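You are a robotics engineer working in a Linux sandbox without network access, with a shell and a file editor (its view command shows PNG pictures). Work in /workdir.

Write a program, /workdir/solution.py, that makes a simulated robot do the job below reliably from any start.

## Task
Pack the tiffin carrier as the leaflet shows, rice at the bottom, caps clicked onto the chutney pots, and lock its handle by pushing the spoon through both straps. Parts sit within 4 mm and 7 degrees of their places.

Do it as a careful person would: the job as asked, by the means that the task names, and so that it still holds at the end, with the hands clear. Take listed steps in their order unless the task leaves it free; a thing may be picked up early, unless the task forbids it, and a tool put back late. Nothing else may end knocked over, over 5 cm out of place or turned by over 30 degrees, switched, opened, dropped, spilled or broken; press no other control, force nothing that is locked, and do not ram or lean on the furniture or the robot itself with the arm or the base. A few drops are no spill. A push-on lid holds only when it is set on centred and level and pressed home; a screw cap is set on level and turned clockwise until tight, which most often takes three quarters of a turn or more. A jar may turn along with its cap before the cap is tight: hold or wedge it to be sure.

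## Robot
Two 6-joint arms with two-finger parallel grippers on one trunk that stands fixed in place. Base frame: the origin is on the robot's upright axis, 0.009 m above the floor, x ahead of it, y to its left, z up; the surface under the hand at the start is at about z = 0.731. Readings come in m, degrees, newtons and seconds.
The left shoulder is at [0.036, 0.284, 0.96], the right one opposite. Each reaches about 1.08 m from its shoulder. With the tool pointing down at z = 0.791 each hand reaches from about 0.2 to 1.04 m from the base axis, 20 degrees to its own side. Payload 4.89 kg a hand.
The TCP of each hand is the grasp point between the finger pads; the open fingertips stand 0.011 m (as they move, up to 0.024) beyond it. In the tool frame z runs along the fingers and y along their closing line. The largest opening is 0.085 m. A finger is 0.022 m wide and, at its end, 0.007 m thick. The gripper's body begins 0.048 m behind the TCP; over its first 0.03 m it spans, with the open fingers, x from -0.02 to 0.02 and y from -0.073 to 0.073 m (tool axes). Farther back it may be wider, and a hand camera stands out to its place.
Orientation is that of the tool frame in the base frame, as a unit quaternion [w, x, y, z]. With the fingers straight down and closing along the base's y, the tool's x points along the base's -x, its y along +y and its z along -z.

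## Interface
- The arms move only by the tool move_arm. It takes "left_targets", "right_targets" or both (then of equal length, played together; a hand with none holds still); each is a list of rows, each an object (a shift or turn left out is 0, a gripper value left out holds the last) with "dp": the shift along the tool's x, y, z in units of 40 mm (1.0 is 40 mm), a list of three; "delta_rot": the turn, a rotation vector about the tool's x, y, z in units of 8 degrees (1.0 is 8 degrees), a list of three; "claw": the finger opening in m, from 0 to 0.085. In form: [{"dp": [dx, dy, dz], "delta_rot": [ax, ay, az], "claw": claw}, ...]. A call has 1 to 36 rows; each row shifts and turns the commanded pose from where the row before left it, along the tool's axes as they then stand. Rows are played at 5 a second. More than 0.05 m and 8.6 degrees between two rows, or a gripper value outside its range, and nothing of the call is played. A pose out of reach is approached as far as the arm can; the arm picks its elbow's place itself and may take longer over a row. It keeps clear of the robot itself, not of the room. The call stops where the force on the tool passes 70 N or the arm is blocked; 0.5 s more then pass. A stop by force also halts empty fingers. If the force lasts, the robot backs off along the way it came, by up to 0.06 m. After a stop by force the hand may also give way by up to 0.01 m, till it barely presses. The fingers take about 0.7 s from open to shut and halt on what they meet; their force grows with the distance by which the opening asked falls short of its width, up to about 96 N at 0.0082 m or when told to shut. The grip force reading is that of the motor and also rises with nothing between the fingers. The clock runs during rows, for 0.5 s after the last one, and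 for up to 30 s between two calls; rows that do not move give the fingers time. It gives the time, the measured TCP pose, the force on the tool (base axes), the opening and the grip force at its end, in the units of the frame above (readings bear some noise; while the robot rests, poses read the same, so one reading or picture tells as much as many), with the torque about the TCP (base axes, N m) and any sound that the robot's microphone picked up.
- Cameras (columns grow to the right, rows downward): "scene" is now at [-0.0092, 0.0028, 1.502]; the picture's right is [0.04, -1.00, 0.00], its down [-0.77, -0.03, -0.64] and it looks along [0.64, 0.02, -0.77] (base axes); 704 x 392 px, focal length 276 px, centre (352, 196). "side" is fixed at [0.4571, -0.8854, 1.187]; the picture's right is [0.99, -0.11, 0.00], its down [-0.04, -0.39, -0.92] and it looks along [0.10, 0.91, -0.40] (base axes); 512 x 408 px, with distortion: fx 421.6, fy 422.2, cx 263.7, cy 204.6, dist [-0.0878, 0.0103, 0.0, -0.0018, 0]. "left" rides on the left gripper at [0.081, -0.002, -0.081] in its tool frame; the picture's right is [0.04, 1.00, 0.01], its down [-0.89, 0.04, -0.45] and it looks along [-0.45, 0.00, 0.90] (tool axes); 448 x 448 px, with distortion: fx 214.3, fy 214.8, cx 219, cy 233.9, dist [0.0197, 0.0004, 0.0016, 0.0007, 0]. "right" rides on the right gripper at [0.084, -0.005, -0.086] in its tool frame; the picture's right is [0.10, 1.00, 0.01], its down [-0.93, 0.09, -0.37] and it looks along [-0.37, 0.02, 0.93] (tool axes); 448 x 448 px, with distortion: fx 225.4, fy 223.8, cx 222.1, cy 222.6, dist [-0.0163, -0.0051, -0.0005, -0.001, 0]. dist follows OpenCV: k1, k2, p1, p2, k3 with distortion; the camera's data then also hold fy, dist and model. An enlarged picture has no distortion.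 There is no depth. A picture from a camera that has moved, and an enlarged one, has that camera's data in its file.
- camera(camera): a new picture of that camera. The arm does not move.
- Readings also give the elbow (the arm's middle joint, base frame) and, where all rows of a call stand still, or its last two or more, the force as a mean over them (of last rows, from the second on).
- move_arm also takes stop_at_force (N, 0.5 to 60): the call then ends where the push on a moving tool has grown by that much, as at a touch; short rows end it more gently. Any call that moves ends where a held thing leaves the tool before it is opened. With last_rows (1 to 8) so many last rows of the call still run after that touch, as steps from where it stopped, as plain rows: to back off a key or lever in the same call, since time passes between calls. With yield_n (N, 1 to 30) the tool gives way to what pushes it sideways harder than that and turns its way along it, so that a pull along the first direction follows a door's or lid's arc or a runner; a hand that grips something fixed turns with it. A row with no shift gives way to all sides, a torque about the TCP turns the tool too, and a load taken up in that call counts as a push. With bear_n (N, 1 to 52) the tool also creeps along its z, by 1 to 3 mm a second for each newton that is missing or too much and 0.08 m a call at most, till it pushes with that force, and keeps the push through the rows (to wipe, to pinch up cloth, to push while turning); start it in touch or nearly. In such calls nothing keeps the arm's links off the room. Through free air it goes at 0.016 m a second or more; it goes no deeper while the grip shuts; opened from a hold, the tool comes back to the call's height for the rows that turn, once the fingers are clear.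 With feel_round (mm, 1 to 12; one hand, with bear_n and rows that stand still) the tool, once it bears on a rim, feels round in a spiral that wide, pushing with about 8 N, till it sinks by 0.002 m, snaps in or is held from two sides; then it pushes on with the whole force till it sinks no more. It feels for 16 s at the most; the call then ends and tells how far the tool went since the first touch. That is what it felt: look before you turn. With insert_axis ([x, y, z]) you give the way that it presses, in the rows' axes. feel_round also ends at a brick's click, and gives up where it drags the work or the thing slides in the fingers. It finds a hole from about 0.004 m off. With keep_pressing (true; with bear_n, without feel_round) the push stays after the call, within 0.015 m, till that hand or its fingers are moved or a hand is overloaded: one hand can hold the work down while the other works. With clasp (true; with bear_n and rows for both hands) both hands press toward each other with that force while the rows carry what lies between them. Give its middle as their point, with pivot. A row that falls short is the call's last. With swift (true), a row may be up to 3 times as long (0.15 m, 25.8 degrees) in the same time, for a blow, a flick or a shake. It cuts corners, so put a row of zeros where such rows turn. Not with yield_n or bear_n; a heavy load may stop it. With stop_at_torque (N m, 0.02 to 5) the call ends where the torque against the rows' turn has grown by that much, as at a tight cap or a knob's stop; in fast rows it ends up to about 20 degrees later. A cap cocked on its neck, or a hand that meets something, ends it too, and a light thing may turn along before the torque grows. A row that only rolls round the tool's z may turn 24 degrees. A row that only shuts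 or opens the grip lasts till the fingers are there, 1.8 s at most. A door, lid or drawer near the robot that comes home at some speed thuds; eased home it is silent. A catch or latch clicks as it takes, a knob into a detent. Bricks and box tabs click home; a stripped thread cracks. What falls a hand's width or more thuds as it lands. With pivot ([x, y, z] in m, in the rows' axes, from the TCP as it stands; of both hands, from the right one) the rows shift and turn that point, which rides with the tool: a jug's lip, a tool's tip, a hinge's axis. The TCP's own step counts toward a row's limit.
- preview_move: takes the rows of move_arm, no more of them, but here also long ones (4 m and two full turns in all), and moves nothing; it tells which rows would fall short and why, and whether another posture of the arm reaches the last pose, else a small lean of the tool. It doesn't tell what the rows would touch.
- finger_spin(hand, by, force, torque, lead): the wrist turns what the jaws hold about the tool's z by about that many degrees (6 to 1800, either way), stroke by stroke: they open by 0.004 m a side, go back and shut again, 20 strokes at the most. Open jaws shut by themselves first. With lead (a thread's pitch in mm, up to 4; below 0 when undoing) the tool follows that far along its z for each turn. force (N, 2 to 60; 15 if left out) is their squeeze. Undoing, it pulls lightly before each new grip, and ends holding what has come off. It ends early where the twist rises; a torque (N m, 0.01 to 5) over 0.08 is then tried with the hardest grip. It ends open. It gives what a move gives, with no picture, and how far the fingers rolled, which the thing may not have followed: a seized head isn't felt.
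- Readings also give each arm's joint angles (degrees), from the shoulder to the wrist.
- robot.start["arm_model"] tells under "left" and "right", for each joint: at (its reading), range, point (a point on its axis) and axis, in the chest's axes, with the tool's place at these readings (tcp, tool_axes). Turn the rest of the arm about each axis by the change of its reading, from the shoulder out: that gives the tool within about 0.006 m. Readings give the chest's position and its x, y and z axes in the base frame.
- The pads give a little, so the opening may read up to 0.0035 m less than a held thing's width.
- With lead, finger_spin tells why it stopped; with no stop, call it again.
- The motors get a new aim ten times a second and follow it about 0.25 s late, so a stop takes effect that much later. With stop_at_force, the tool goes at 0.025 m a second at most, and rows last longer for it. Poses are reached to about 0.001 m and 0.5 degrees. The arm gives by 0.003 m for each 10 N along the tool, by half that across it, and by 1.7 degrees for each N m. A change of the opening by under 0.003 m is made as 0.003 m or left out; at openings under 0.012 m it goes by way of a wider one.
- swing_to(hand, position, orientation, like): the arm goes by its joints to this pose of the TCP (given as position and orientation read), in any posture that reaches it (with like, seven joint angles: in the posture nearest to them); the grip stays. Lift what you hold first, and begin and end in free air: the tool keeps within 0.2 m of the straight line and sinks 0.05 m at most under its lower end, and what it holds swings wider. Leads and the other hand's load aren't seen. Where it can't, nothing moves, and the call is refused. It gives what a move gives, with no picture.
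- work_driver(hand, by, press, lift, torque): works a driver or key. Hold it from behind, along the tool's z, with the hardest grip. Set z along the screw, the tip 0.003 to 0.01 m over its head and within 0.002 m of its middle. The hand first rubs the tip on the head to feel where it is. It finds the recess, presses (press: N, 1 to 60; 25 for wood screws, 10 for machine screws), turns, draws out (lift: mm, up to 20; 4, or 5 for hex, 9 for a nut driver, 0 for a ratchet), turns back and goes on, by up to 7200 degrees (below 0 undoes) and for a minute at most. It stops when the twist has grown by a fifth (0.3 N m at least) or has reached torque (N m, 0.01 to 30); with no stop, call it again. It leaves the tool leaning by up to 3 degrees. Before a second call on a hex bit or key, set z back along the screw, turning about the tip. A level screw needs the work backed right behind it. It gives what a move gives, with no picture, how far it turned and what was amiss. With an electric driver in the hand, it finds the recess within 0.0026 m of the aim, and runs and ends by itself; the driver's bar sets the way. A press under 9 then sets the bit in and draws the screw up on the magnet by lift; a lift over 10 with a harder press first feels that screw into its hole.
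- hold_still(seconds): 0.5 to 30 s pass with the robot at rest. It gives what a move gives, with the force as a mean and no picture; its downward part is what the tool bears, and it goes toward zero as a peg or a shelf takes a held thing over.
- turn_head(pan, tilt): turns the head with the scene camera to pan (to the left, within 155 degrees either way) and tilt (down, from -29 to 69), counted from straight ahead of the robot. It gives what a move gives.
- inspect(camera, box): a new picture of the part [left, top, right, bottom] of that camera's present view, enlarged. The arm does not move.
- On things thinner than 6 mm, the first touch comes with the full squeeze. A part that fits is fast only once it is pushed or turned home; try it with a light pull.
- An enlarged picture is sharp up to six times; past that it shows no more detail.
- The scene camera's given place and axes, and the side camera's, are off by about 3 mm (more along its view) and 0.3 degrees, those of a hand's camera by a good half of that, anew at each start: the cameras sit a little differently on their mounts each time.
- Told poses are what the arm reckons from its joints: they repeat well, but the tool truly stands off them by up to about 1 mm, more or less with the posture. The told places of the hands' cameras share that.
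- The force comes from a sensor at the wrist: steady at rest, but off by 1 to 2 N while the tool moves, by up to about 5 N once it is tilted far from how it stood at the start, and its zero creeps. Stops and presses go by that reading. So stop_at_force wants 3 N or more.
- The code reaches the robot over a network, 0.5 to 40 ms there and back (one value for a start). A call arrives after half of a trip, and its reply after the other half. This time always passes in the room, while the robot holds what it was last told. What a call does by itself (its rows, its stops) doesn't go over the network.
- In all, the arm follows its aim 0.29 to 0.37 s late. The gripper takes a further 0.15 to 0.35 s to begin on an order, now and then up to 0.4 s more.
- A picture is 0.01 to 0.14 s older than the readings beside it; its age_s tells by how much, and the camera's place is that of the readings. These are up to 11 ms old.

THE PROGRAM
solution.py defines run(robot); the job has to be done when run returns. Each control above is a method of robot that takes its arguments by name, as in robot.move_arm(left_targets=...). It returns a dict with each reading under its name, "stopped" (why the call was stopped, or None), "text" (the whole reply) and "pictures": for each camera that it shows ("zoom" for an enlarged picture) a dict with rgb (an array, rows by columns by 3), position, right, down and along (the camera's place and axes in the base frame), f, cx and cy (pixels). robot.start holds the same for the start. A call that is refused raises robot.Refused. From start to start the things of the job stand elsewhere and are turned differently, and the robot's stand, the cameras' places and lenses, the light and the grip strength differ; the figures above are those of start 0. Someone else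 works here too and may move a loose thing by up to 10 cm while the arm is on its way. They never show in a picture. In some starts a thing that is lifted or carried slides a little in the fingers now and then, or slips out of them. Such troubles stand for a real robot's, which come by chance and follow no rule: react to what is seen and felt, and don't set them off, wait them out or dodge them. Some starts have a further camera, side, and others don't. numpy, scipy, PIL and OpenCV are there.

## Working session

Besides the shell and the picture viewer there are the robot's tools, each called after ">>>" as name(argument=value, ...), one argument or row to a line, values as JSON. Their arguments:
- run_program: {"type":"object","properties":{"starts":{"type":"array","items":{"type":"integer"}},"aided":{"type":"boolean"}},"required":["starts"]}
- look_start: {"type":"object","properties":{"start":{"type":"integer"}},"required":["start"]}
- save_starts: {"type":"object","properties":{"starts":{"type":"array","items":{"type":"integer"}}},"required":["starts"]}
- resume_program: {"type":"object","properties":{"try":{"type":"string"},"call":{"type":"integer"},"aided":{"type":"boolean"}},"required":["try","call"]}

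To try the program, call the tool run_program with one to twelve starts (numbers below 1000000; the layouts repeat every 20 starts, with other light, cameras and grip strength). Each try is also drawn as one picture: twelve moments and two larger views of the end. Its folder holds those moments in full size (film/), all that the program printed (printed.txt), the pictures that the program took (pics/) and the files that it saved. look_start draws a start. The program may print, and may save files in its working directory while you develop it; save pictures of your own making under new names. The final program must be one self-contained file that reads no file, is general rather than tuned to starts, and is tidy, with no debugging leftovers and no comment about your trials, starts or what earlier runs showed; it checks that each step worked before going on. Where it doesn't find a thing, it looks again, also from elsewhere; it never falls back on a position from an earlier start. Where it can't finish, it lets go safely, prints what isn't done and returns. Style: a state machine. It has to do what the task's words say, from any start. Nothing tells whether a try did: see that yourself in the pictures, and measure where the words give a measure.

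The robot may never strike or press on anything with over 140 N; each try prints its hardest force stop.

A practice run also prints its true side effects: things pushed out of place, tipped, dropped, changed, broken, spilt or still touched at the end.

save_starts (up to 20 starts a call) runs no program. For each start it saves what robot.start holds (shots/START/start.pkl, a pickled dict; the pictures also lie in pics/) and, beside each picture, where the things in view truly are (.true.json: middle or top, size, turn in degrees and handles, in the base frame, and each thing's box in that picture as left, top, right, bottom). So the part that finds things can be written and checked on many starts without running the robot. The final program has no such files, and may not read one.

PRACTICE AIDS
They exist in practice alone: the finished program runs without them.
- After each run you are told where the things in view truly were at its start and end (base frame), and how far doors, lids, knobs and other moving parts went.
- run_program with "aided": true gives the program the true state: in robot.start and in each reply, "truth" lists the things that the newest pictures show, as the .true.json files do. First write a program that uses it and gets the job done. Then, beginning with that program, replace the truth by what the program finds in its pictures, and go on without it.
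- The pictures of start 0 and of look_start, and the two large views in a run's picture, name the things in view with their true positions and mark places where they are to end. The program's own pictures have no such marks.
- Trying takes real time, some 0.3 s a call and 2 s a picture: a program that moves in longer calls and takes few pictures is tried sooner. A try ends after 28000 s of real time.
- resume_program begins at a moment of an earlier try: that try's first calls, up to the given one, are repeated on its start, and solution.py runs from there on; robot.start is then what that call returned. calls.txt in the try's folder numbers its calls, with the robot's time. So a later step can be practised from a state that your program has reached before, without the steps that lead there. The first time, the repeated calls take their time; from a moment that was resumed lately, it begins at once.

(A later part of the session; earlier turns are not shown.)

>>> run_program(
  starts=[42,27,29,46],
  aided=true,
)

```text
start 42: the program ran to its end; ended at 371 s after 180 calls; force stops 0; side effects: none; picture: runs/033_start42/film.png
truly, at the start (base frame, m): lemon rice tin middle [0.495, 0.153, 0.768], turned 82.0 degrees; quartered tiffin tin middle [0.475, -0.233, 0.768], turned 64.0 degrees; green lined tiffin tin middle [0.668, 0.16, 0.768], turned 144.0 degrees; small idli middle [0.442, 0.345, 0.756], turned -31.0 degrees; small idli middle [0.527, 0.361, 0.75], turned -15.0 degrees; small idli middle [0.635, 0.369, 0.745], turned -146.0 degrees; small idli middle [0.727, 0.318, 0.756], turned 69.0 degrees; chutney pot middle [0.439, -0.348, 0.759], turned 17.0 degrees; laddu middle [0.58, 0.091, 0.761], turned 0.0 degrees;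 chutney pot middle [0.579, -0.336, 0.759], turned -58.0 degrees; laddu middle [0.573, -0.129, 0.761], turned -75.0 degrees; tiffin lid middle [0.642, -0.212, 0.754], turned -21.0 degrees; tiffin carrier handle middle [0.517, -0.04, 0.772], turned 105.0 degrees; long locking spoon middle [0.45, -0.019, 0.758], turned -93.0 degrees; blue pot cap middle [0.52, -0.345, 0.751], turned 137.0 degrees; blue pot cap middle [0.774, -0.371, 0.739], turned -42.0 degrees
truly, at the end (base frame, m): lemon rice tin middle [0.634, -0.03, 0.772], turned 86.0 degrees; quartered tiffin tin middle [0.633, -0.031, 0.815], turned 86.0 degrees; green lined tiffin tin middle [0.633, -0.03, 0.858], turned 86.0 degrees; small idli middle [0.442, 0.345, 0.756], turned -31.0 degrees; small idli middle [0.527, 0.362, 0.75], turned -14.0 degrees; small idli middle [0.635, 0.369, 0.745], turned -146.0 degrees; small idli middle [0.727, 0.318, 0.756], turned 69.0 degrees; chutney pot middle [0.439, -0.348, 0.759], turned 17.0 degrees; laddu middle [0.58, 0.091, 0.761], turned 0.0 degrees; chutney pot middle [0.579, -0.336, 0.759], turned -58.0 degrees; laddu middle [0.573, -0.129, 0.761], turned -75.0 degrees; tiffin lid middle [0.642, -0.212, 0.754], turned -21.0 degrees; tiffin carrier handle middle [0.517, -0.04, 0.772], turned 105.0 degrees; long locking spoon middle [0.45, -0.019, 0.758], turned -93.0 degrees; blue pot cap middle [0.52, -0.345, 0.751], turned 137.0 degrees; blue pot cap middle [0.774, -0.371, 0.739], turned -42.0 degrees
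The tiffin carrier is packed and locked.
real 329 s, cpu 19 s, calls 181

start 27: the program ran to its end; ended at 371 s after 187 calls; force stops 0; side effects: none; picture: runs/033_start27/film.png
truly, at the start (base frame, m): lemon rice tin middle [0.668, 0.177, 0.772], turned 48.0 degrees; quartered tiffin tin middle [0.538, -0.248, 0.772], turned -88.0 degrees; green lined tiffin tin middle [0.5, 0.172, 0.772], turned 95.0 degrees; small idli middle [0.742, 0.369, 0.758], turned 52.0 degrees; small idli middle [0.607, 0.345, 0.758], turned -39.0 degrees; small idli middle [0.45, 0.336, 0.758], turned -90.0 degrees; small idli middle [0.496, -0.352, 0.758], turned 84.0 degrees; chutney pot middle [0.579, 0.293, 0.761], turned 8.0 degrees; laddu middle [0.584, 0.076, 0.764], turned -22.0 degrees; chutney pot middle [0.708, -0.352, 0.761], turned 81.0 degrees; laddu middle [0.61, -0.113, 0.764], turned 94.0 degrees; tiffin lid middle [0.721, -0.229, 0.756], turned -24.0 degrees; tiffin carrier handle middle [0.534, -0.027, 0.776], turned 109.0 degrees; long locking spoon middle [0.487, -0.035, 0.761], turned -82.0 degrees; blue pot cap middle [0.556, -0.379, 0.753], turned 20.0 degrees; blue pot cap middle [0.876, -0.273, 0.741], turned 13.0 degrees
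truly, at the end (base frame, m): lemon rice tin middle [0.68, -0.026, 0.776], turned 90.0 degrees; quartered tiffin tin middle [0.68, -0.027, 0.822], turned -90.0 degrees; green lined tiffin tin middle [0.679, -0.026, 0.867], turned 90.0 degrees; small idli middle [0.742, 0.369, 0.758], turned 52.0 degrees; small idli middle [0.607, 0.345, 0.758], turned -39.0 degrees; small idli middle [0.45, 0.336, 0.758], turned -90.0 degrees; small idli middle [0.496, -0.352, 0.758], turned 84.0 degrees; chutney pot middle [0.579, 0.293, 0.761], turned 8.0 degrees; laddu middle [0.584, 0.076, 0.764], turned -22.0 degrees; chutney pot middle [0.708, -0.352, 0.761], turned 81.0 degrees; laddu middle [0.61, -0.113, 0.764], turned 94.0 degrees; tiffin lid middle [0.721, -0.229, 0.756], turned -24.0 degrees; tiffin carrier handle middle [0.534, -0.027, 0.776], turned 109.0 degrees; long locking spoon middle [0.487, -0.035, 0.761], turned -82.0 degrees; blue pot cap middle [0.556, -0.379, 0.753], turned 20.0 degrees; blue pot cap middle [0.876, -0.273, 0.741], turned 13.0 degrees
The tiffin carrier is packed and locked.
real 351 s, cpu 20 s, calls 188

start 29: the program ran to its end; ended at 430 s after 202 calls; force stops 0; side effects: none; picture: runs/033_start29/film.png
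truly, at the start (base frame, m): lemon rice tin middle [0.668, 0.2, 0.776], turned -122.0 degrees; quartered tiffin tin middle [0.61, -0.234, 0.776], turned 163.0 degrees; green lined tiffin tin middle [0.831, 0.16, 0.776], turned -172.0 degrees; small idli middle [0.639, 0.365, 0.762], turned 137.0 degrees; small idli middle [0.798, 0.281, 0.762], turned 35.0 degrees; small idli middle [0.751, 0.346, 0.762], turned 59.0 degrees; small idli middle [0.578, -0.34, 0.762], turned -49.0 degrees; chutney pot middle [0.88, 0.331, 0.765], turned 35.0 degrees; laddu middle [0.716, 0.071, 0.768], turned -99.0 degrees; chutney pot middle [0.731, -0.396, 0.765], turned -110.0 degrees; laddu middle [0.707, -0.125, 0.768], turned -119.0 degrees; tiffin lid middle [0.802, -0.258, 0.76], turned 147.0 degrees; tiffin carrier handle middle [0.668, 0.032, 0.78], turned -75.0 degrees; long locking spoon middle [0.601, -0.023, 0.765], turned -94.0 degrees; blue pot cap middle [0.643, -0.39, 0.757], turned 178.0 degrees; blue pot cap middle [0.926, -0.359, 0.745], turned 169.0 degrees
truly, at the end (base frame, m): lemon rice tin middle [0.802, -0.041, 0.78], turned -96.0 degrees; quartered tiffin tin middle [0.801, -0.042, 0.826], turned -97.0 degrees; green lined tiffin tin middle [0.801, -0.042, 0.871], turned -97.0 degrees; small idli middle [0.639, 0.365, 0.762], turned 137.0 degrees; small idli middle [0.798, 0.281, 0.762], turned 35.0 degrees; small idli middle [0.751, 0.346, 0.762], turned 59.0 degrees; small idli middle [0.578, -0.34, 0.762], turned -49.0 degrees; chutney pot middle [0.88, 0.331, 0.765], turned 35.0 degrees; laddu middle [0.716, 0.071, 0.768], turned -99.0 degrees; chutney pot middle [0.731, -0.396, 0.765], turned -110.0 degrees; laddu middle [0.707, -0.125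, 0.768], turned -119.0 degrees; tiffin lid middle [0.802, -0.258, 0.76], turned 147.0 degrees; tiffin carrier handle middle [0.668, 0.032, 0.78], turned -75.0 degrees; long locking spoon middle [0.601, -0.023, 0.765], turned -94.0 degrees; blue pot cap middle [0.643, -0.39, 0.757], turned 178.0 degrees; blue pot cap middle [0.926, -0.359, 0.745], turned 169.0 degrees
quartered tin: it was set aside for a better grip
The tiffin carrier is packed and locked.
real 372 s, cpu 21 s, calls 203

start 46: the program ran to its end; ended at 587 s after 256 calls; force stops 0; side effects: none; picture: runs/033_start46/film.png
truly, at the start (base frame, m): lemon rice tin middle [0.552, -0.161, 0.781], turned 86.0 degrees; quartered tiffin tin middle [0.733, 0.249, 0.781], turned -160.0 degrees; green lined tiffin tin middle [0.558, 0.243, 0.781], turned -35.0 degrees; small idli middle [0.629, 0.436, 0.756], turned 141.0 degrees; small idli middle [0.483, 0.35, 0.768], turned -149.0 degrees; small idli middle [0.787, 0.368, 0.768], turned -2.0 degrees; small idli middle [0.772, 0.43, 0.759], turned 105.0 degrees; chutney pot middle [0.516, -0.282, 0.771], turned 149.0 degrees; laddu middle [0.659, 0.115, 0.773], turned -91.0 degrees; chutney pot middle [0.695, -0.337, 0.771], turned 130.0 degrees; laddu middle [0.621, -0.072, 0.773], turned -172.0 degrees; tiffin lid middle [0.711, -0.177, 0.766], turned 114.0 degrees; tiffin carrier handle middle [0.591, 0.045, 0.785], turned 90.0 degrees; long locking spoon middle [0.516, 0.028, 0.77], turned -88.0 degrees; blue pot cap middle [0.589, -0.282, 0.763], turned 75.0 degrees; blue pot cap middle [0.896, -0.221, 0.751], turned 75.0 degrees
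truly, at the end (base frame, m): lemon rice tin middle [0.709, 0.027, 0.785], turned 91.0 degrees; quartered tiffin tin middle [0.708, 0.025, 0.829], turned -89.0 degrees; green lined tiffin tin middle [0.708, 0.025, 0.873], turned -89.0 degrees; small idli middle [0.629, 0.436, 0.756], turned 141.0 degrees; small idli middle [0.483, 0.35, 0.768], turned -149.0 degrees; small idli middle [0.787, 0.368, 0.768], turned -2.0 degrees; small idli middle [0.772, 0.43, 0.759], turned 105.0 degrees; chutney pot middle [0.516, -0.282, 0.771], turned 149.0 degrees; laddu middle [0.659, 0.115, 0.773], turned -91.0 degrees; chutney pot middle [0.695, -0.337, 0.771], turned 130.0 degrees; laddu middle [0.621, -0.072, 0.773], turned -172.0 degrees; tiffin lid middle [0.711, -0.177, 0.766], turned 114.0 degrees; tiffin carrier handle middle [0.591, 0.045, 0.785], turned 90.0 degrees; long locking spoon middle [0.516, 0.028, 0.77], turned -88.0 degrees; blue pot cap middle [0.589, -0.282, 0.763], turned 75.0 degrees; blue pot cap middle [0.896, -0.221, 0.751], turned 75.0 degrees
quartered tin: it was set aside for a better grip
quartered tin: it was set aside for a better grip
quartered tin: it was set aside for a better grip
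The tiffin carrier is packed and locked.
real 479 s, cpu 27 s, calls 257
```

```bash
cd /workdir; n=$(grep -n "LOOK quartered" runs/033_start46/trace.txt | head -1 | cut -d: -f1); tail -n +$n runs/033_start46/trace.txt | grep -v "remeasure [rg]" | head -62 | sed 's/  */ /g; s/{.stop_at_force.: /feel/' | cut -c1-150
```

```text
 95 LOOK quartered tin right
 100 #20 remeasure quartered tin q 0.62 [733.2 249.2 757.1] d [-0.2 -0.6 -0.9] yaw 20.2 tilt 0.0 | err [0.2 0.2 0.1] yaw 0.2 tilt* 0
 100 #21 look quartered tin q 0.62 [733.2 249.2 757.1] d [ 2.8 1.4 -0.9] yaw 20.2 tilt 0.0 | err [0.2 0.2 0.1] yaw 0.2 tilt* 0
 100 #22 remeasure idli q 0.95 [785.9 368.2 758.6] d [-0.4 -0.1 0.5] yaw 0.0 tilt 0.0 | err [-1.1 0.2 1.6] yaw - tilt* 0
 100 #23 look idli q 0.95 [785.9 368.2 758.6] d [1.6 0.9 0.5] yaw 0.0 tilt 0.0 | err [-1.1 0.2 1.6] yaw - tilt* 0
 100 PLAN quartered tin 
 101 cost 0.41 [727.9 186.3 812.4] yaw 175 pitch -0.0 roll 0.0 way [ 0. 0. 45.] cpu 0.3
 101 TAKE quartered tin right
 106 l claw 13.6 [ 729.9 311.8 1050.3] F [-0.2, -2.1, 0.0] w 14.0 g 0.1 
 106 r claw 13.6 [ 727.2 185.3 1030.7] F [0.1, -0.1, -0.2] w 14.0 g 0.1 
 107 l [731.9 313.2 859.6] F [-0.1, -1.6, 0.2] w 14.0 g 0.1 
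 107 r [728. 185.6 857.7] F [0.2, 0.0, 0.8] w 14.0 g 0.2 
 108 #24 take quartered tin q 0.72 [733.9 248.2 757.6] d [ 0.7 -1. 0.5] yaw 20.5 tilt 0.0 | err [ 0.9 -0.8 0.6] yaw 0.5 tilt* 0
 109 l [733. 312.1 845.9] F [0.0, -1.7, 0.8] w 14.0 g 0.1 
 109 r [728.8 185.4 844.3] F [0.5, 0.0, 0.0] w 14.0 g 0.1 
 110 l feel4} [732.7 312.2 814.1] F [0.7, -1.5, 0.0] w 14.0 g 0.0 
 110 r feel4} [729.1 185.4 812.5] F [0.3, 0.2, 0.1] w 14.0 g 0.0 
 111 l claw 0.0 [732.4 312.2 814. ] F [-1.3, -2.1, -0.3] w 3.1 g 22.9 
 111 r claw 0.0 [729.3 185.4 812.5] F [1.4, 0.4, 0.1] w 2.9 g 22.7 
 112 l feel9} [731.6 312.9 858.9] F [-1.3, -0.7, -2.6] w 3.1 g 23.3 
 112 r feel9} [727.8 186.2 857.2] F [2.3, 0.2, -0.5] w 2.9 g 22.0 
 113 #25 measure_load quartered tin q 0.66 [734. 249. 802.3] d [1.1 0.2 0.3] yaw 22.2 tilt 0.2 | err [-0. -0.1 0.3] yaw 0.2 tilt* 0
 114 l [ 730.2 311.2 1049.8] F [-1.7, -0.9, -2.6] w 3.1 g 23.6 
 114 r [ 728.2 186.3 1030.2] F [1.4, -1.4, -0.7] w 2.9 g 22.1 
 114 AIM quartered tin 
 114 SET_ASIDE quartered tin 
 115 l [ 754.5 273.9 1015.4] F [-2.0, 1.0, -1.3] w 3.1 g 22.7 
 115 r [ 702.1 158.9 1008.9] F [2.5, -1.1, 0.6] w 2.9 g 22.1 
 116 l feel4} [754.7 274.6 833.5] F [-1.2, -0.7, -1.1] w 3.1 g 22.5 
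 116 r feel4} [702.4 159.1 833. ] F [2.1, 0.2, 0.3] w 2.9 g 21.8 
 117 l feel4} [754.7 274.5 833.5] F [-1.1, -0.4, -1.1] w 3.1 g 23.2 
 117 r feel4} [702.4 159. 832.9] F [2.2, -0.3, 0.6] w 2.9 g 22.4 
 118 l feel4} [754.7 274. 813.9] F [0.7, -0.1, 0.6] w 3.1 g 22.7 TOUCH 
 118 r feel4} [702.5 158.8 812.1] F [1.2, 0.5, 0.0] w 2.9 g 22.3 TOUCH 
 119 l claw 13.6 [754.8 274.1 814. ] F [1.3, 0.3, 0.4] w 14.0 g 0.1 
 119 r claw 13.6 [701.5 159.8 812.5] F [0.3, 0.5, 0.1] w 14.0 g 0.0 
 120 l [ 755.4 273.7 1015.7] F [0.8, 0.0, -0.7] w 14.0 g 0.1 
 120 r [ 701.5 159.5 1008.8] F [0.3, 0.7, -0.1] w 14.0 g 0.1 
 122 !! TROUBLE it was set aside for a better grip
 122 RECOVER quartered tin 
 122 LOOK quartered tin right
 127 #26 remeasure quartered tin q 0.64 [731.8 215.4 757.1] d [-0.2 -0.2 -0.9] yaw -0.9 tilt 0.0 | err [-0.2 0.4 0.1] yaw 0.1 tilt* 0
 127 #27 look quartered tin q 0.64 [731.8 215.4 757.1] d [-0.2 0.8 -0.9] yaw -0.9 tilt 0.0 | err [-0.2 0.4 0.1] yaw 0.1 tilt* 0
 127 #28 remeasure laddu q 0.78 [659.2 116. 756.8] d [-0.7 -1.1 -3.1] yaw 0.0 tilt 0.0 | err [0.2 1. 0.3] yaw - tilt* 0
 127 #29 look laddu q 0.78 [659.2 116. 756.8] d [ 0.3 0.5 -1.2] yaw 0.0 tilt 0.0 | err [0.2 1. 0.3] yaw - tilt* 0
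 127 PLAN quartered tin 
 128 cost 0.38 [704.2 158.7 812.4] yaw 154 pitch -0.0 roll 0.0 way [ 0. 0. 45.] cpu 0.3
 128 TAKE quartered tin right
 133 l claw 13.6 [ 753.4 274.9 1016.8] F [0.1, -1.0, -0.4] w 14.0 g 0.1 
 133 r claw 13.6 [ 703.5 159.1 1008.6] F [0.1, 0.1, 0.1] w 14.0 g 0.0 
 134 l [754.3 274.9 859. ] F [0.7, 0.1, 0.7] w 14.0 g 0.1 
 134 r [704. 159.1 857.7] F [0.1, 0.9, 0.6] w 14.0 g 0.1 
 135 #30 take quartered tin q 0.72 [731.8 214.6 757.5] d [ 0. -0.9 0.3] yaw -0.5 tilt 0.0 | err [-0.2 -0.4 0.5] yaw 0.5 tilt* 0
 136 l [753.1 273.9 846.3] F [0.6, -1.0, 0.7] w 14.0 g 0.2 
 136 r [704.3 157.9 844.5] F [-0.4, 0.8, 0.8] w 14.0 g 0.0 
 137 l feel4} [752.9 273.8 815.1] F [0.2, -0.6, 1.2] w 14.0 g 0.1 
 137 r feel4} [704.1 157.9 812.4] F [0.6, 0.8, 0.1] w 14.0 g 0.0 
 138 l claw 0.0 [752.8 274.3 815. ] F [0.0, -0.2, 1.0] w 3.1 g 23.3 
 138 r claw 0.0 [704.1 157.7 812. ] F [0.6, -0.4, 0.6] w 3.1 g 22.2 
 139 l feel9} [753.1 275.2 859.3] F [0.1, -0.3, -0.4] w 3.1 g 22.8 
 139 r feel9} [704.2 158.3 857.3] F [1.2, 0.2, -1.2] w 3.1 g 23.3 
 140 #31 measure_load quartered tin q 0.68 [733.2 214.2 803.1] d [ 0.8 -0.4 0.4] yaw 1.2 tilt 0.3 | err [0.3 0.2 1.1] yaw 0.2 tilt* 1
```

View /workdir/runs/033_start46/film.png

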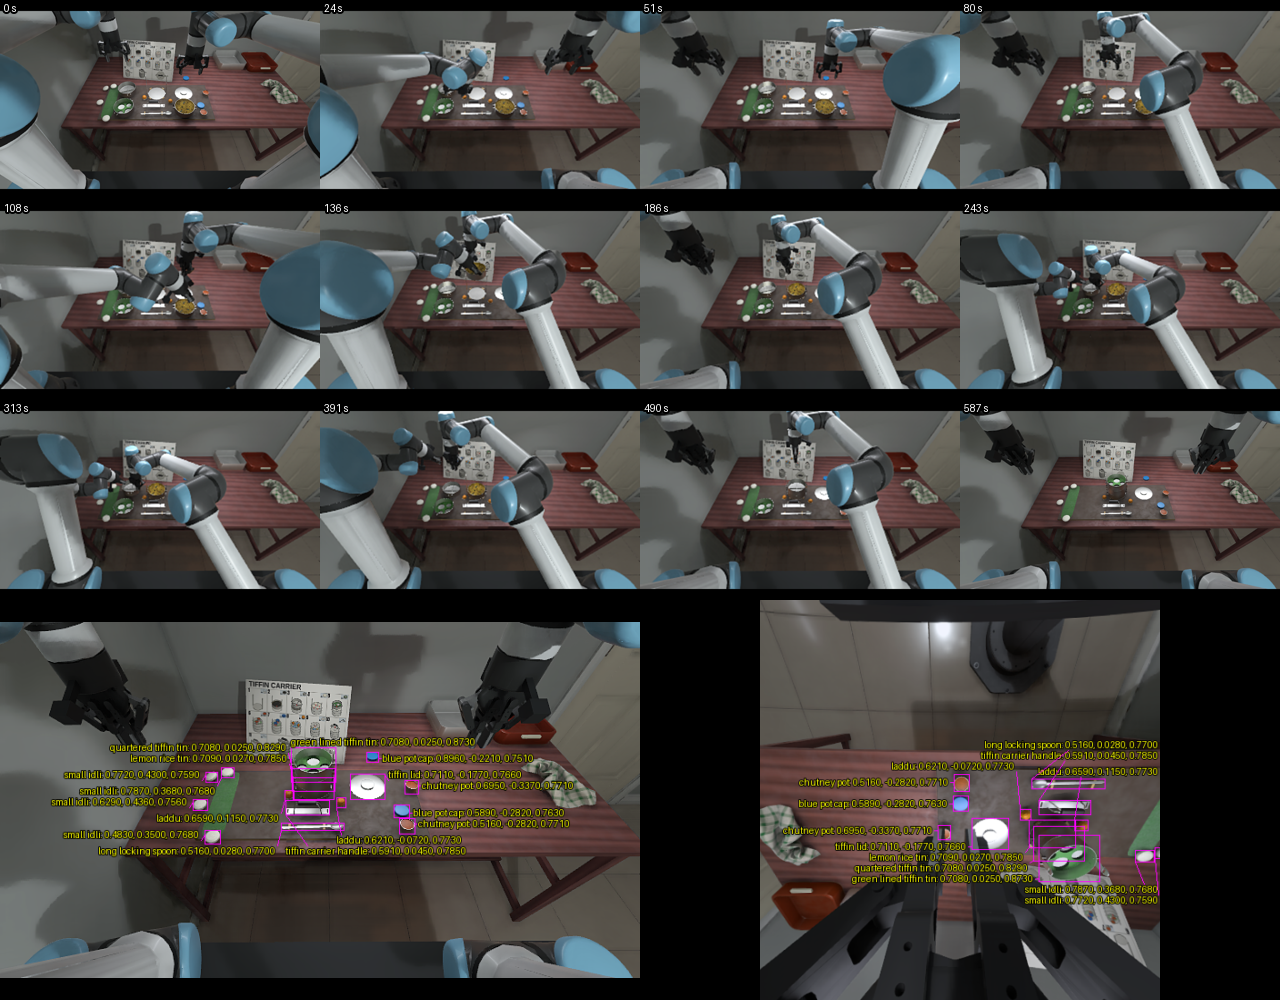

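```bash
cd /workdir && ls && wc -l src/*.py && cat tools/build.sh
```

```text
dev
exp
pics
runs
shots
solution.py
src
start0
tmp
tools
   99 src/a_geometry.py
   45 src/b_gripper.py
   60 src/c_view.py
  233 src/d_parts.py
  263 src/e_sight.py
  112 src/f_bench.py
  238 src/g_arm.py
  234 src/h_plan.py
  552 src/i_job.py
 1836 total
#!/bin/bash
# tools/build.sh [dev]
cd /workdir; cat src/*.py > solution.py
[ "$1" = dev ] && cat dev/log.py >> solution.py
python -c "import ast;ast.parse(open('/workdir/solution.py').read())" && python -c "import solution" && wc -l solution.py
```

```bash
cd /workdir && cat src/h_plan.py
```

```text
# ---------------------------------------------------------------------------------------------------- planning

@dataclass
class Hold:
    """How the parts of a kind are gripped and set down."""
    points: list            # the places between the pads, the best first; the fingers close along their y
    width: float
    squeeze: float          # how much less than the width the fingers are told
    bite: float             # how far the fingertips pass the point
    below: float            # how far below the point a corner of a fingertip may reach
    pitches: tuple          # the leans of the hand that will do, the best first
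    near: float = 3.0       # how far short of the seat it may come to rest and count as in
    drop: float = 0.0       # how far above the seat soft food is let go
    play: float = 10.0      # how far the fingers open to let go
    leans: tuple = (0,)     # the leans with which the part may be let go
    rises: tuple = (0, 3)   # how much higher it may be gripped where the fingertips lack room

    @property
    def soft(self):
        return self.drop > 0

    @property
    def beyond(self):
        """How far past the seat the hand feels for it."""
        return 0 if self.soft else 8

    def depth(self, pitch, scale):
        """The bite that a lean leaves."""
        lean = np.radians(abs(pitch))
        return min(self.bite * scale, (self.below * scale - 11 * np.sin(lean)) / np.cos(lean))

    def grip(self, point, pitch, scale):
        return point @ down(0, pitch) @ shift(z=self.depth(pitch, scale) - finger_reach(self.width * scale))

    def grips(self, scale):
        """Each (cost, tool pose in the part's frame)."""
        for rise, (rank, point), pitch in product(self.rises, enumerate(self.points), self.pitches):
            shallow = rise + self.bite * scale - self.depth(pitch, scale)
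            cost = 0.15 * shallow + 0.04 * (rank // 2) + 0.004 * abs(pitch - self.pitches[0])
            yield cost, self.grip(Pose(scale * point.p, point.axes).raised(rise), pitch, scale)

    def opposite_grips(self, grip, scale):
        """Where a second hand, leaning out of the way, can take a tin's rim; in the first hand's frame."""
        point = turn(z=180) @ grip @ down()
        point = point.raised(TIN_HEIGHT * scale - point.p[2])
        return [grip.inverse() @ self.grip(point @ turn(z=yaw), pitch, scale)
                for yaw, pitch in product((0, 180), (36, -36))]


RIM_POINTS = [turn(z=yaw) @ shift(0, y, TIN_HEIGHT) for yaw in (0, 25, -25) for y in (61.3, -61.3)]
HOLDS = {
    RICE_TIN: Hold(RIM_POINTS, 3.5, 10, 13.2, 13.2, (0,), near=2),
    QUARTERED_TIN: Hold(RIM_POINTS, 3.5, 10, 17, 17, (0,), near=2),
    GREEN_TIN: Hold(RIM_POINTS, 3.5, 10, 17, 17, (0,), near=2),
    IDLI: Hold([shift(z=11.5)], 45.9, 1.5, 10, 10, (0, 12, -12, 22, -22),
               near=5, drop=1.5, play=1.6, leans=(0, 12, -12)),
    POT: Hold([shift(z=21)], 43, 2.2, 8, 9.5, (0, 8, -8, 16, -16), near=4.5, play=3.5),
    CAP: Hold([shift(z=8.5)], 48.8, 2.5, 6, 6, (0, 8, -8, 16, -16), near=2.7, play=3.5),
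    LADDU: Hold([shift(z=15.5)], 31.5, 0.25, 9, 13, (0, 10, -10, 20, -20, 30, -30),
                near=5, drop=1.5, play=2.85, leans=(0, 10, -10)),
    LID: Hold([shift(z=16)], 47.3, 6, 4.8, 4.8, (0, 8, -8), near=2),
    HANDLE: Hold([shift(10, 0, 48)], 16.8, 9, 9, 20, (45, 55, 35), near=8),
    SPOON: Hold([shift(77.5, 0, 7.3)], 28.6, 29, 9, 14, (52, 46, 40), near=4, rises=(0, 4, 8, 9)),
}


@dataclass
class Step:
    """A line of the leaflet: a part, the earlier step whose part carries it, and its seat on that part."""
    name: str
    kind: Kind
    base: str
    seat: Pose


STEPS = [
    Step("rice tin", RICE_TIN, "frame", shift(z=FRAME_FLOOR)),
    Step("quartered tin", QUARTERED_TIN, "rice tin", shift(z=TIN_PITCH)),
    *(Step(f"idli {n}", IDLI, "quartered tin", turn(z=135 + 90 * n) @ shift(36.5, 0, TIN_FLOOR)) for n in (1, 2, 3, 4)),
    Step("green tin", GREEN_TIN, "quartered tin", shift(z=TIN_PITCH)),
    *(Step(f"pot {n}", POT, "green tin", shift(0, y, TIN_FLOOR)) for n, y in ((1, -31.5), (2, 31.5))),
    *(Step(f"cap {n}", CAP, f"pot {n}", shift(z=22.2)) for n in (1, 2)),
    *(Step(f"laddu {n}", LADDU, "green tin", shift(x, 0, TIN_FLOOR)) for n, x in ((1, 38.7), (2, -38.7))),
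    Step("lid", LID, "green tin", shift(z=TIN_HEIGHT - 3.4)),
    Step("handle", HANDLE, "frame", shift(z=HANDLE_SEAT)),
    Step("spoon", SPOON, "handle", shift(-17, 0, 4.3) @ turn(z=180)),
]


LIFT, OPEN_TO_TAKE, SPOON_STROKE = 45 * UP, 10.0, 166.0
SURROUNDS = {IDLI: DIVIDER_TOP, LADDU: LINER_TOP}   # what the fingertips have to stay above in the tins


@dataclass
class Visit:
    """A way for the hand to a goal: freely from the top down to the hover, by feel from there on."""
    cost: float
    goal: Pose
    way: np.ndarray         # from the goal to the hover
    rest: Pose = None       # where the part then is
    top: Pose = None
    helpers: dict = None    # the arm that goes along

    @property
    def hover(self):
        return self.goal.moved(self.way)


def cheapest(choices):
    return min((choice for choice in choices if choice and choice.cost < np.inf), key=attrgetter("cost"), default=None)


def aloft(arm, bench, tool, load=None):
    """The pose raised until hand and load are at the safe height, with room for the load to sag.

    Where the reach is short, that room is given up and the hand leans towards the shoulder.
    """
    load = np.zeros((1, 3)) if load is None else load
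    low = min(lowest_point(tool, 10), (tool @ load)[:, 2].min())
    axis = unit(np.cross(UP, arm.shoulder - tool.p))
    for lean, sag in [(0, 8), (0, 4)] + [(lean, lean) for lean in range(0, 16, 3)]:
        dip = np.linalg.norm(load, axis=1).max() * np.sin(np.radians(sag))
        pose = Pose(tool.p, turn(*lean * axis).axes @ tool.axes).raised(max(bench.safe_height + dip - low, 0))
        if arm.reaches(pose):
            break
    return pose


def risk(arm, obstacles, path, opening):
    """A cost that grows as a hand comes near things, and is infinite where it would touch one."""
    gaps = np.min([clearances(obstacles, tool, opening) for pose in path for tool in arm.hands(pose).values()], axis=0)
    return np.inf if gaps.min(initial=20) < 1 else np.exp(-gaps / 4).sum()


def safest(arm, bench, part, visits, opening, load=None):
    """The visit that costs least once its risk and the wrist's turn are counted in, if any can be made."""
    twist = arm.posture(arm.goal)[1]
    visits = [replace(visit, cost=visit.cost + 0.0004 * abs(arm.posture(visit.goal)[1] - twist), helpers=arm.helpers)
              for visit in visits if arm.reaches(visit.goal) and arm.reaches(visit.hover)]
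    obstacles = visits and bench.obstacles(visits[0].goal.p, 350 if arm.helpers else 220, part)
    bounds = [visit.cost + risk(arm, obstacles, [visit.goal], opening) for visit in visits]
    best = None
    for index in np.argsort(bounds):
        if bounds[index] >= (best.cost - 0.01 if best else np.inf):
            break
        visit = visits[index]
        top = aloft(arm, bench, visit.hover, load)
        if arm.reaches(top):
            path = arm.steps(top, visit.hover, 150) + arm.steps(visit.hover, visit.goal, 90)
            best = cheapest([best, replace(visit, cost=visit.cost + risk(arm, obstacles, path, opening), top=top)])
    return best


def ways_in(bench, kind, seat, goal):
    """The ways from a goal to its hover that suit a kind of part."""
    if not bench.in_carrier(seat.p):
        return [LIFT]
    if kind is SPOON:
        return [seat.axes[:, 0] * SPOON_STROKE * bench.scale]
    if not kind.small:
        return [bench.frame.pose @ (UP * (STRAP_TOP * bench.scale + 8)) - seat.p]
    height = (30 if kind is CAP else 50) * bench.scale
    return [UP * height] + [unit(UP - goal.axes[:, 2]) * height] * (kind is IDLI)


def plan_release(arm, bench, part, seat, grip):
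    """The safest way to set a part on a seat, given the tool's pose in the part's frame."""
    kind, hold, scale = part.kind, HOLDS[part.kind], bench.scale
    pivot, visits, inside = Pose(3 * UP, grip.axes), [], bench.in_carrier(seat.p)
    floor = scale * (SURROUNDS.get(kind, -np.inf) - TIN_FLOOR) if inside else bench.board.p[2] - seat.p[2]
    for lean in hold.leans:
        leant = pivot @ turn(y=lean) @ pivot.inverse()
        height = max(0.15 * abs(lean) + hold.drop, floor + 2.2 - lowest_point(leant @ grip, hold.width * scale))
        for yaw in range(0, 360, kind.period if (inside or kind is SPOON) and kind.period else 15):
            rest = seat.raised(height) @ turn(z=yaw) @ leant
            visits += [Visit(0.006 * abs(lean) + 0.02 * max(height, 0), rest @ grip, way, rest) for way in ways_in(bench, kind, seat, rest @ grip)]
    return safest(arm, bench, part, visits, hold.width * scale + hold.play, grip.inverse() @ (scale * kind.solid))


def alike(tool, other):
    return np.linalg.norm(tool.p - other.p) < 5 and abs(tool.axes[:, 1] @ other.axes[:, 1]) > 0.94


def plan_take(arm, bench, part, seat, helper=None):
    """The safest way to take a part so that it can then be set on a seat. Grasps that failed before cost more."""
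    kind, hold, scale = part.kind, HOLDS[part.kind], bench.scale
    best, floor, width = None, min(bench.table, bench.solid(part)[:, 2].min()), hold.width * scale
    for cost, grip in hold.grips(scale):
        goals = [part.pose @ turn(z=yaw) @ grip for yaw in range(0, 360, kind.period or 15)]
        visits = [Visit(cost + 0.2 * sum(alike(goal, tried) for tried in part.grasps), goal, LIFT)
                  for goal in goals if lowest_point(goal, width) > floor + 1]
        teams = [arm.helped_by({helper: offset}) for offset in hold.opposite_grips(grip, scale)] if helper else [arm]
        for team in teams if not best or cost < best.cost else ():
            take = safest(team, bench, part, visits, width + OPEN_TO_TAKE, grip.inverse() @ (scale * kind.solid))
            release = take and take is cheapest([best, take]) and plan_release(team, bench, part, seat, grip)
            if release and team.turns_as_one(take.goal, release.goal):
                best = cheapest([best, replace(take, cost=take.cost + release.cost)])
    return best


def plan_press(arm, bench, cap):
    """The safest way to bring the shut fingertips, or their lower edge if the hand leans, onto a cap's middle."""
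    top = cap.pose.levelled().raised(11 * bench.scale)
    visits = [Visit(0.02 * abs(pitch), top @ down(yaw, pitch) @ shift(11 * np.sign(pitch), 0, -finger_reach(0)), 20 * UP)
              for yaw, pitch in product(range(0, 360, 15), (0, 10, -10))]
    return safest(arm, bench, cap, visits, 0)


SWINGS = sorted(range(-165, 181, 15), key=abs)


def vantages(arm, bench, point, directions, distance=300, yaw=None):
    """Poses from which an arm's camera sees a point, leaning the directions towards the arm as far as need be."""
    inward = unit((arm.parking.p - point) * (1, 1, 0))
    leaflets = [bench.solid(part) for part in bench.parts if part.kind is LEAFLET]
    yaw = arm.yaw(arm.goal) if yaw is None else yaw

    def free(pose):
        return (arm.reaches(pose) and lowest_point(pose, 10) > bench.safe_height
                and clearances(leaflets, pose, WIDE_OPEN).min(initial=20) >= 20)

    for lean in np.arange(0, 1.5, 0.15):
        poses, last = [], yaw
        for direction in np.array(directions):
            pose = next(filter(free, (arm.viewpoint(point, direction + lean * inward, distance + further, last + change)
                                      for further in (0, 40, 90) for change in SWINGS)), None)
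            if not pose:
                break
            poses, last = poses + [pose], arm.yaw(pose)
        else:
            return poses
    raise Trouble(f"the {arm.name} camera can't get a view of that place")
```

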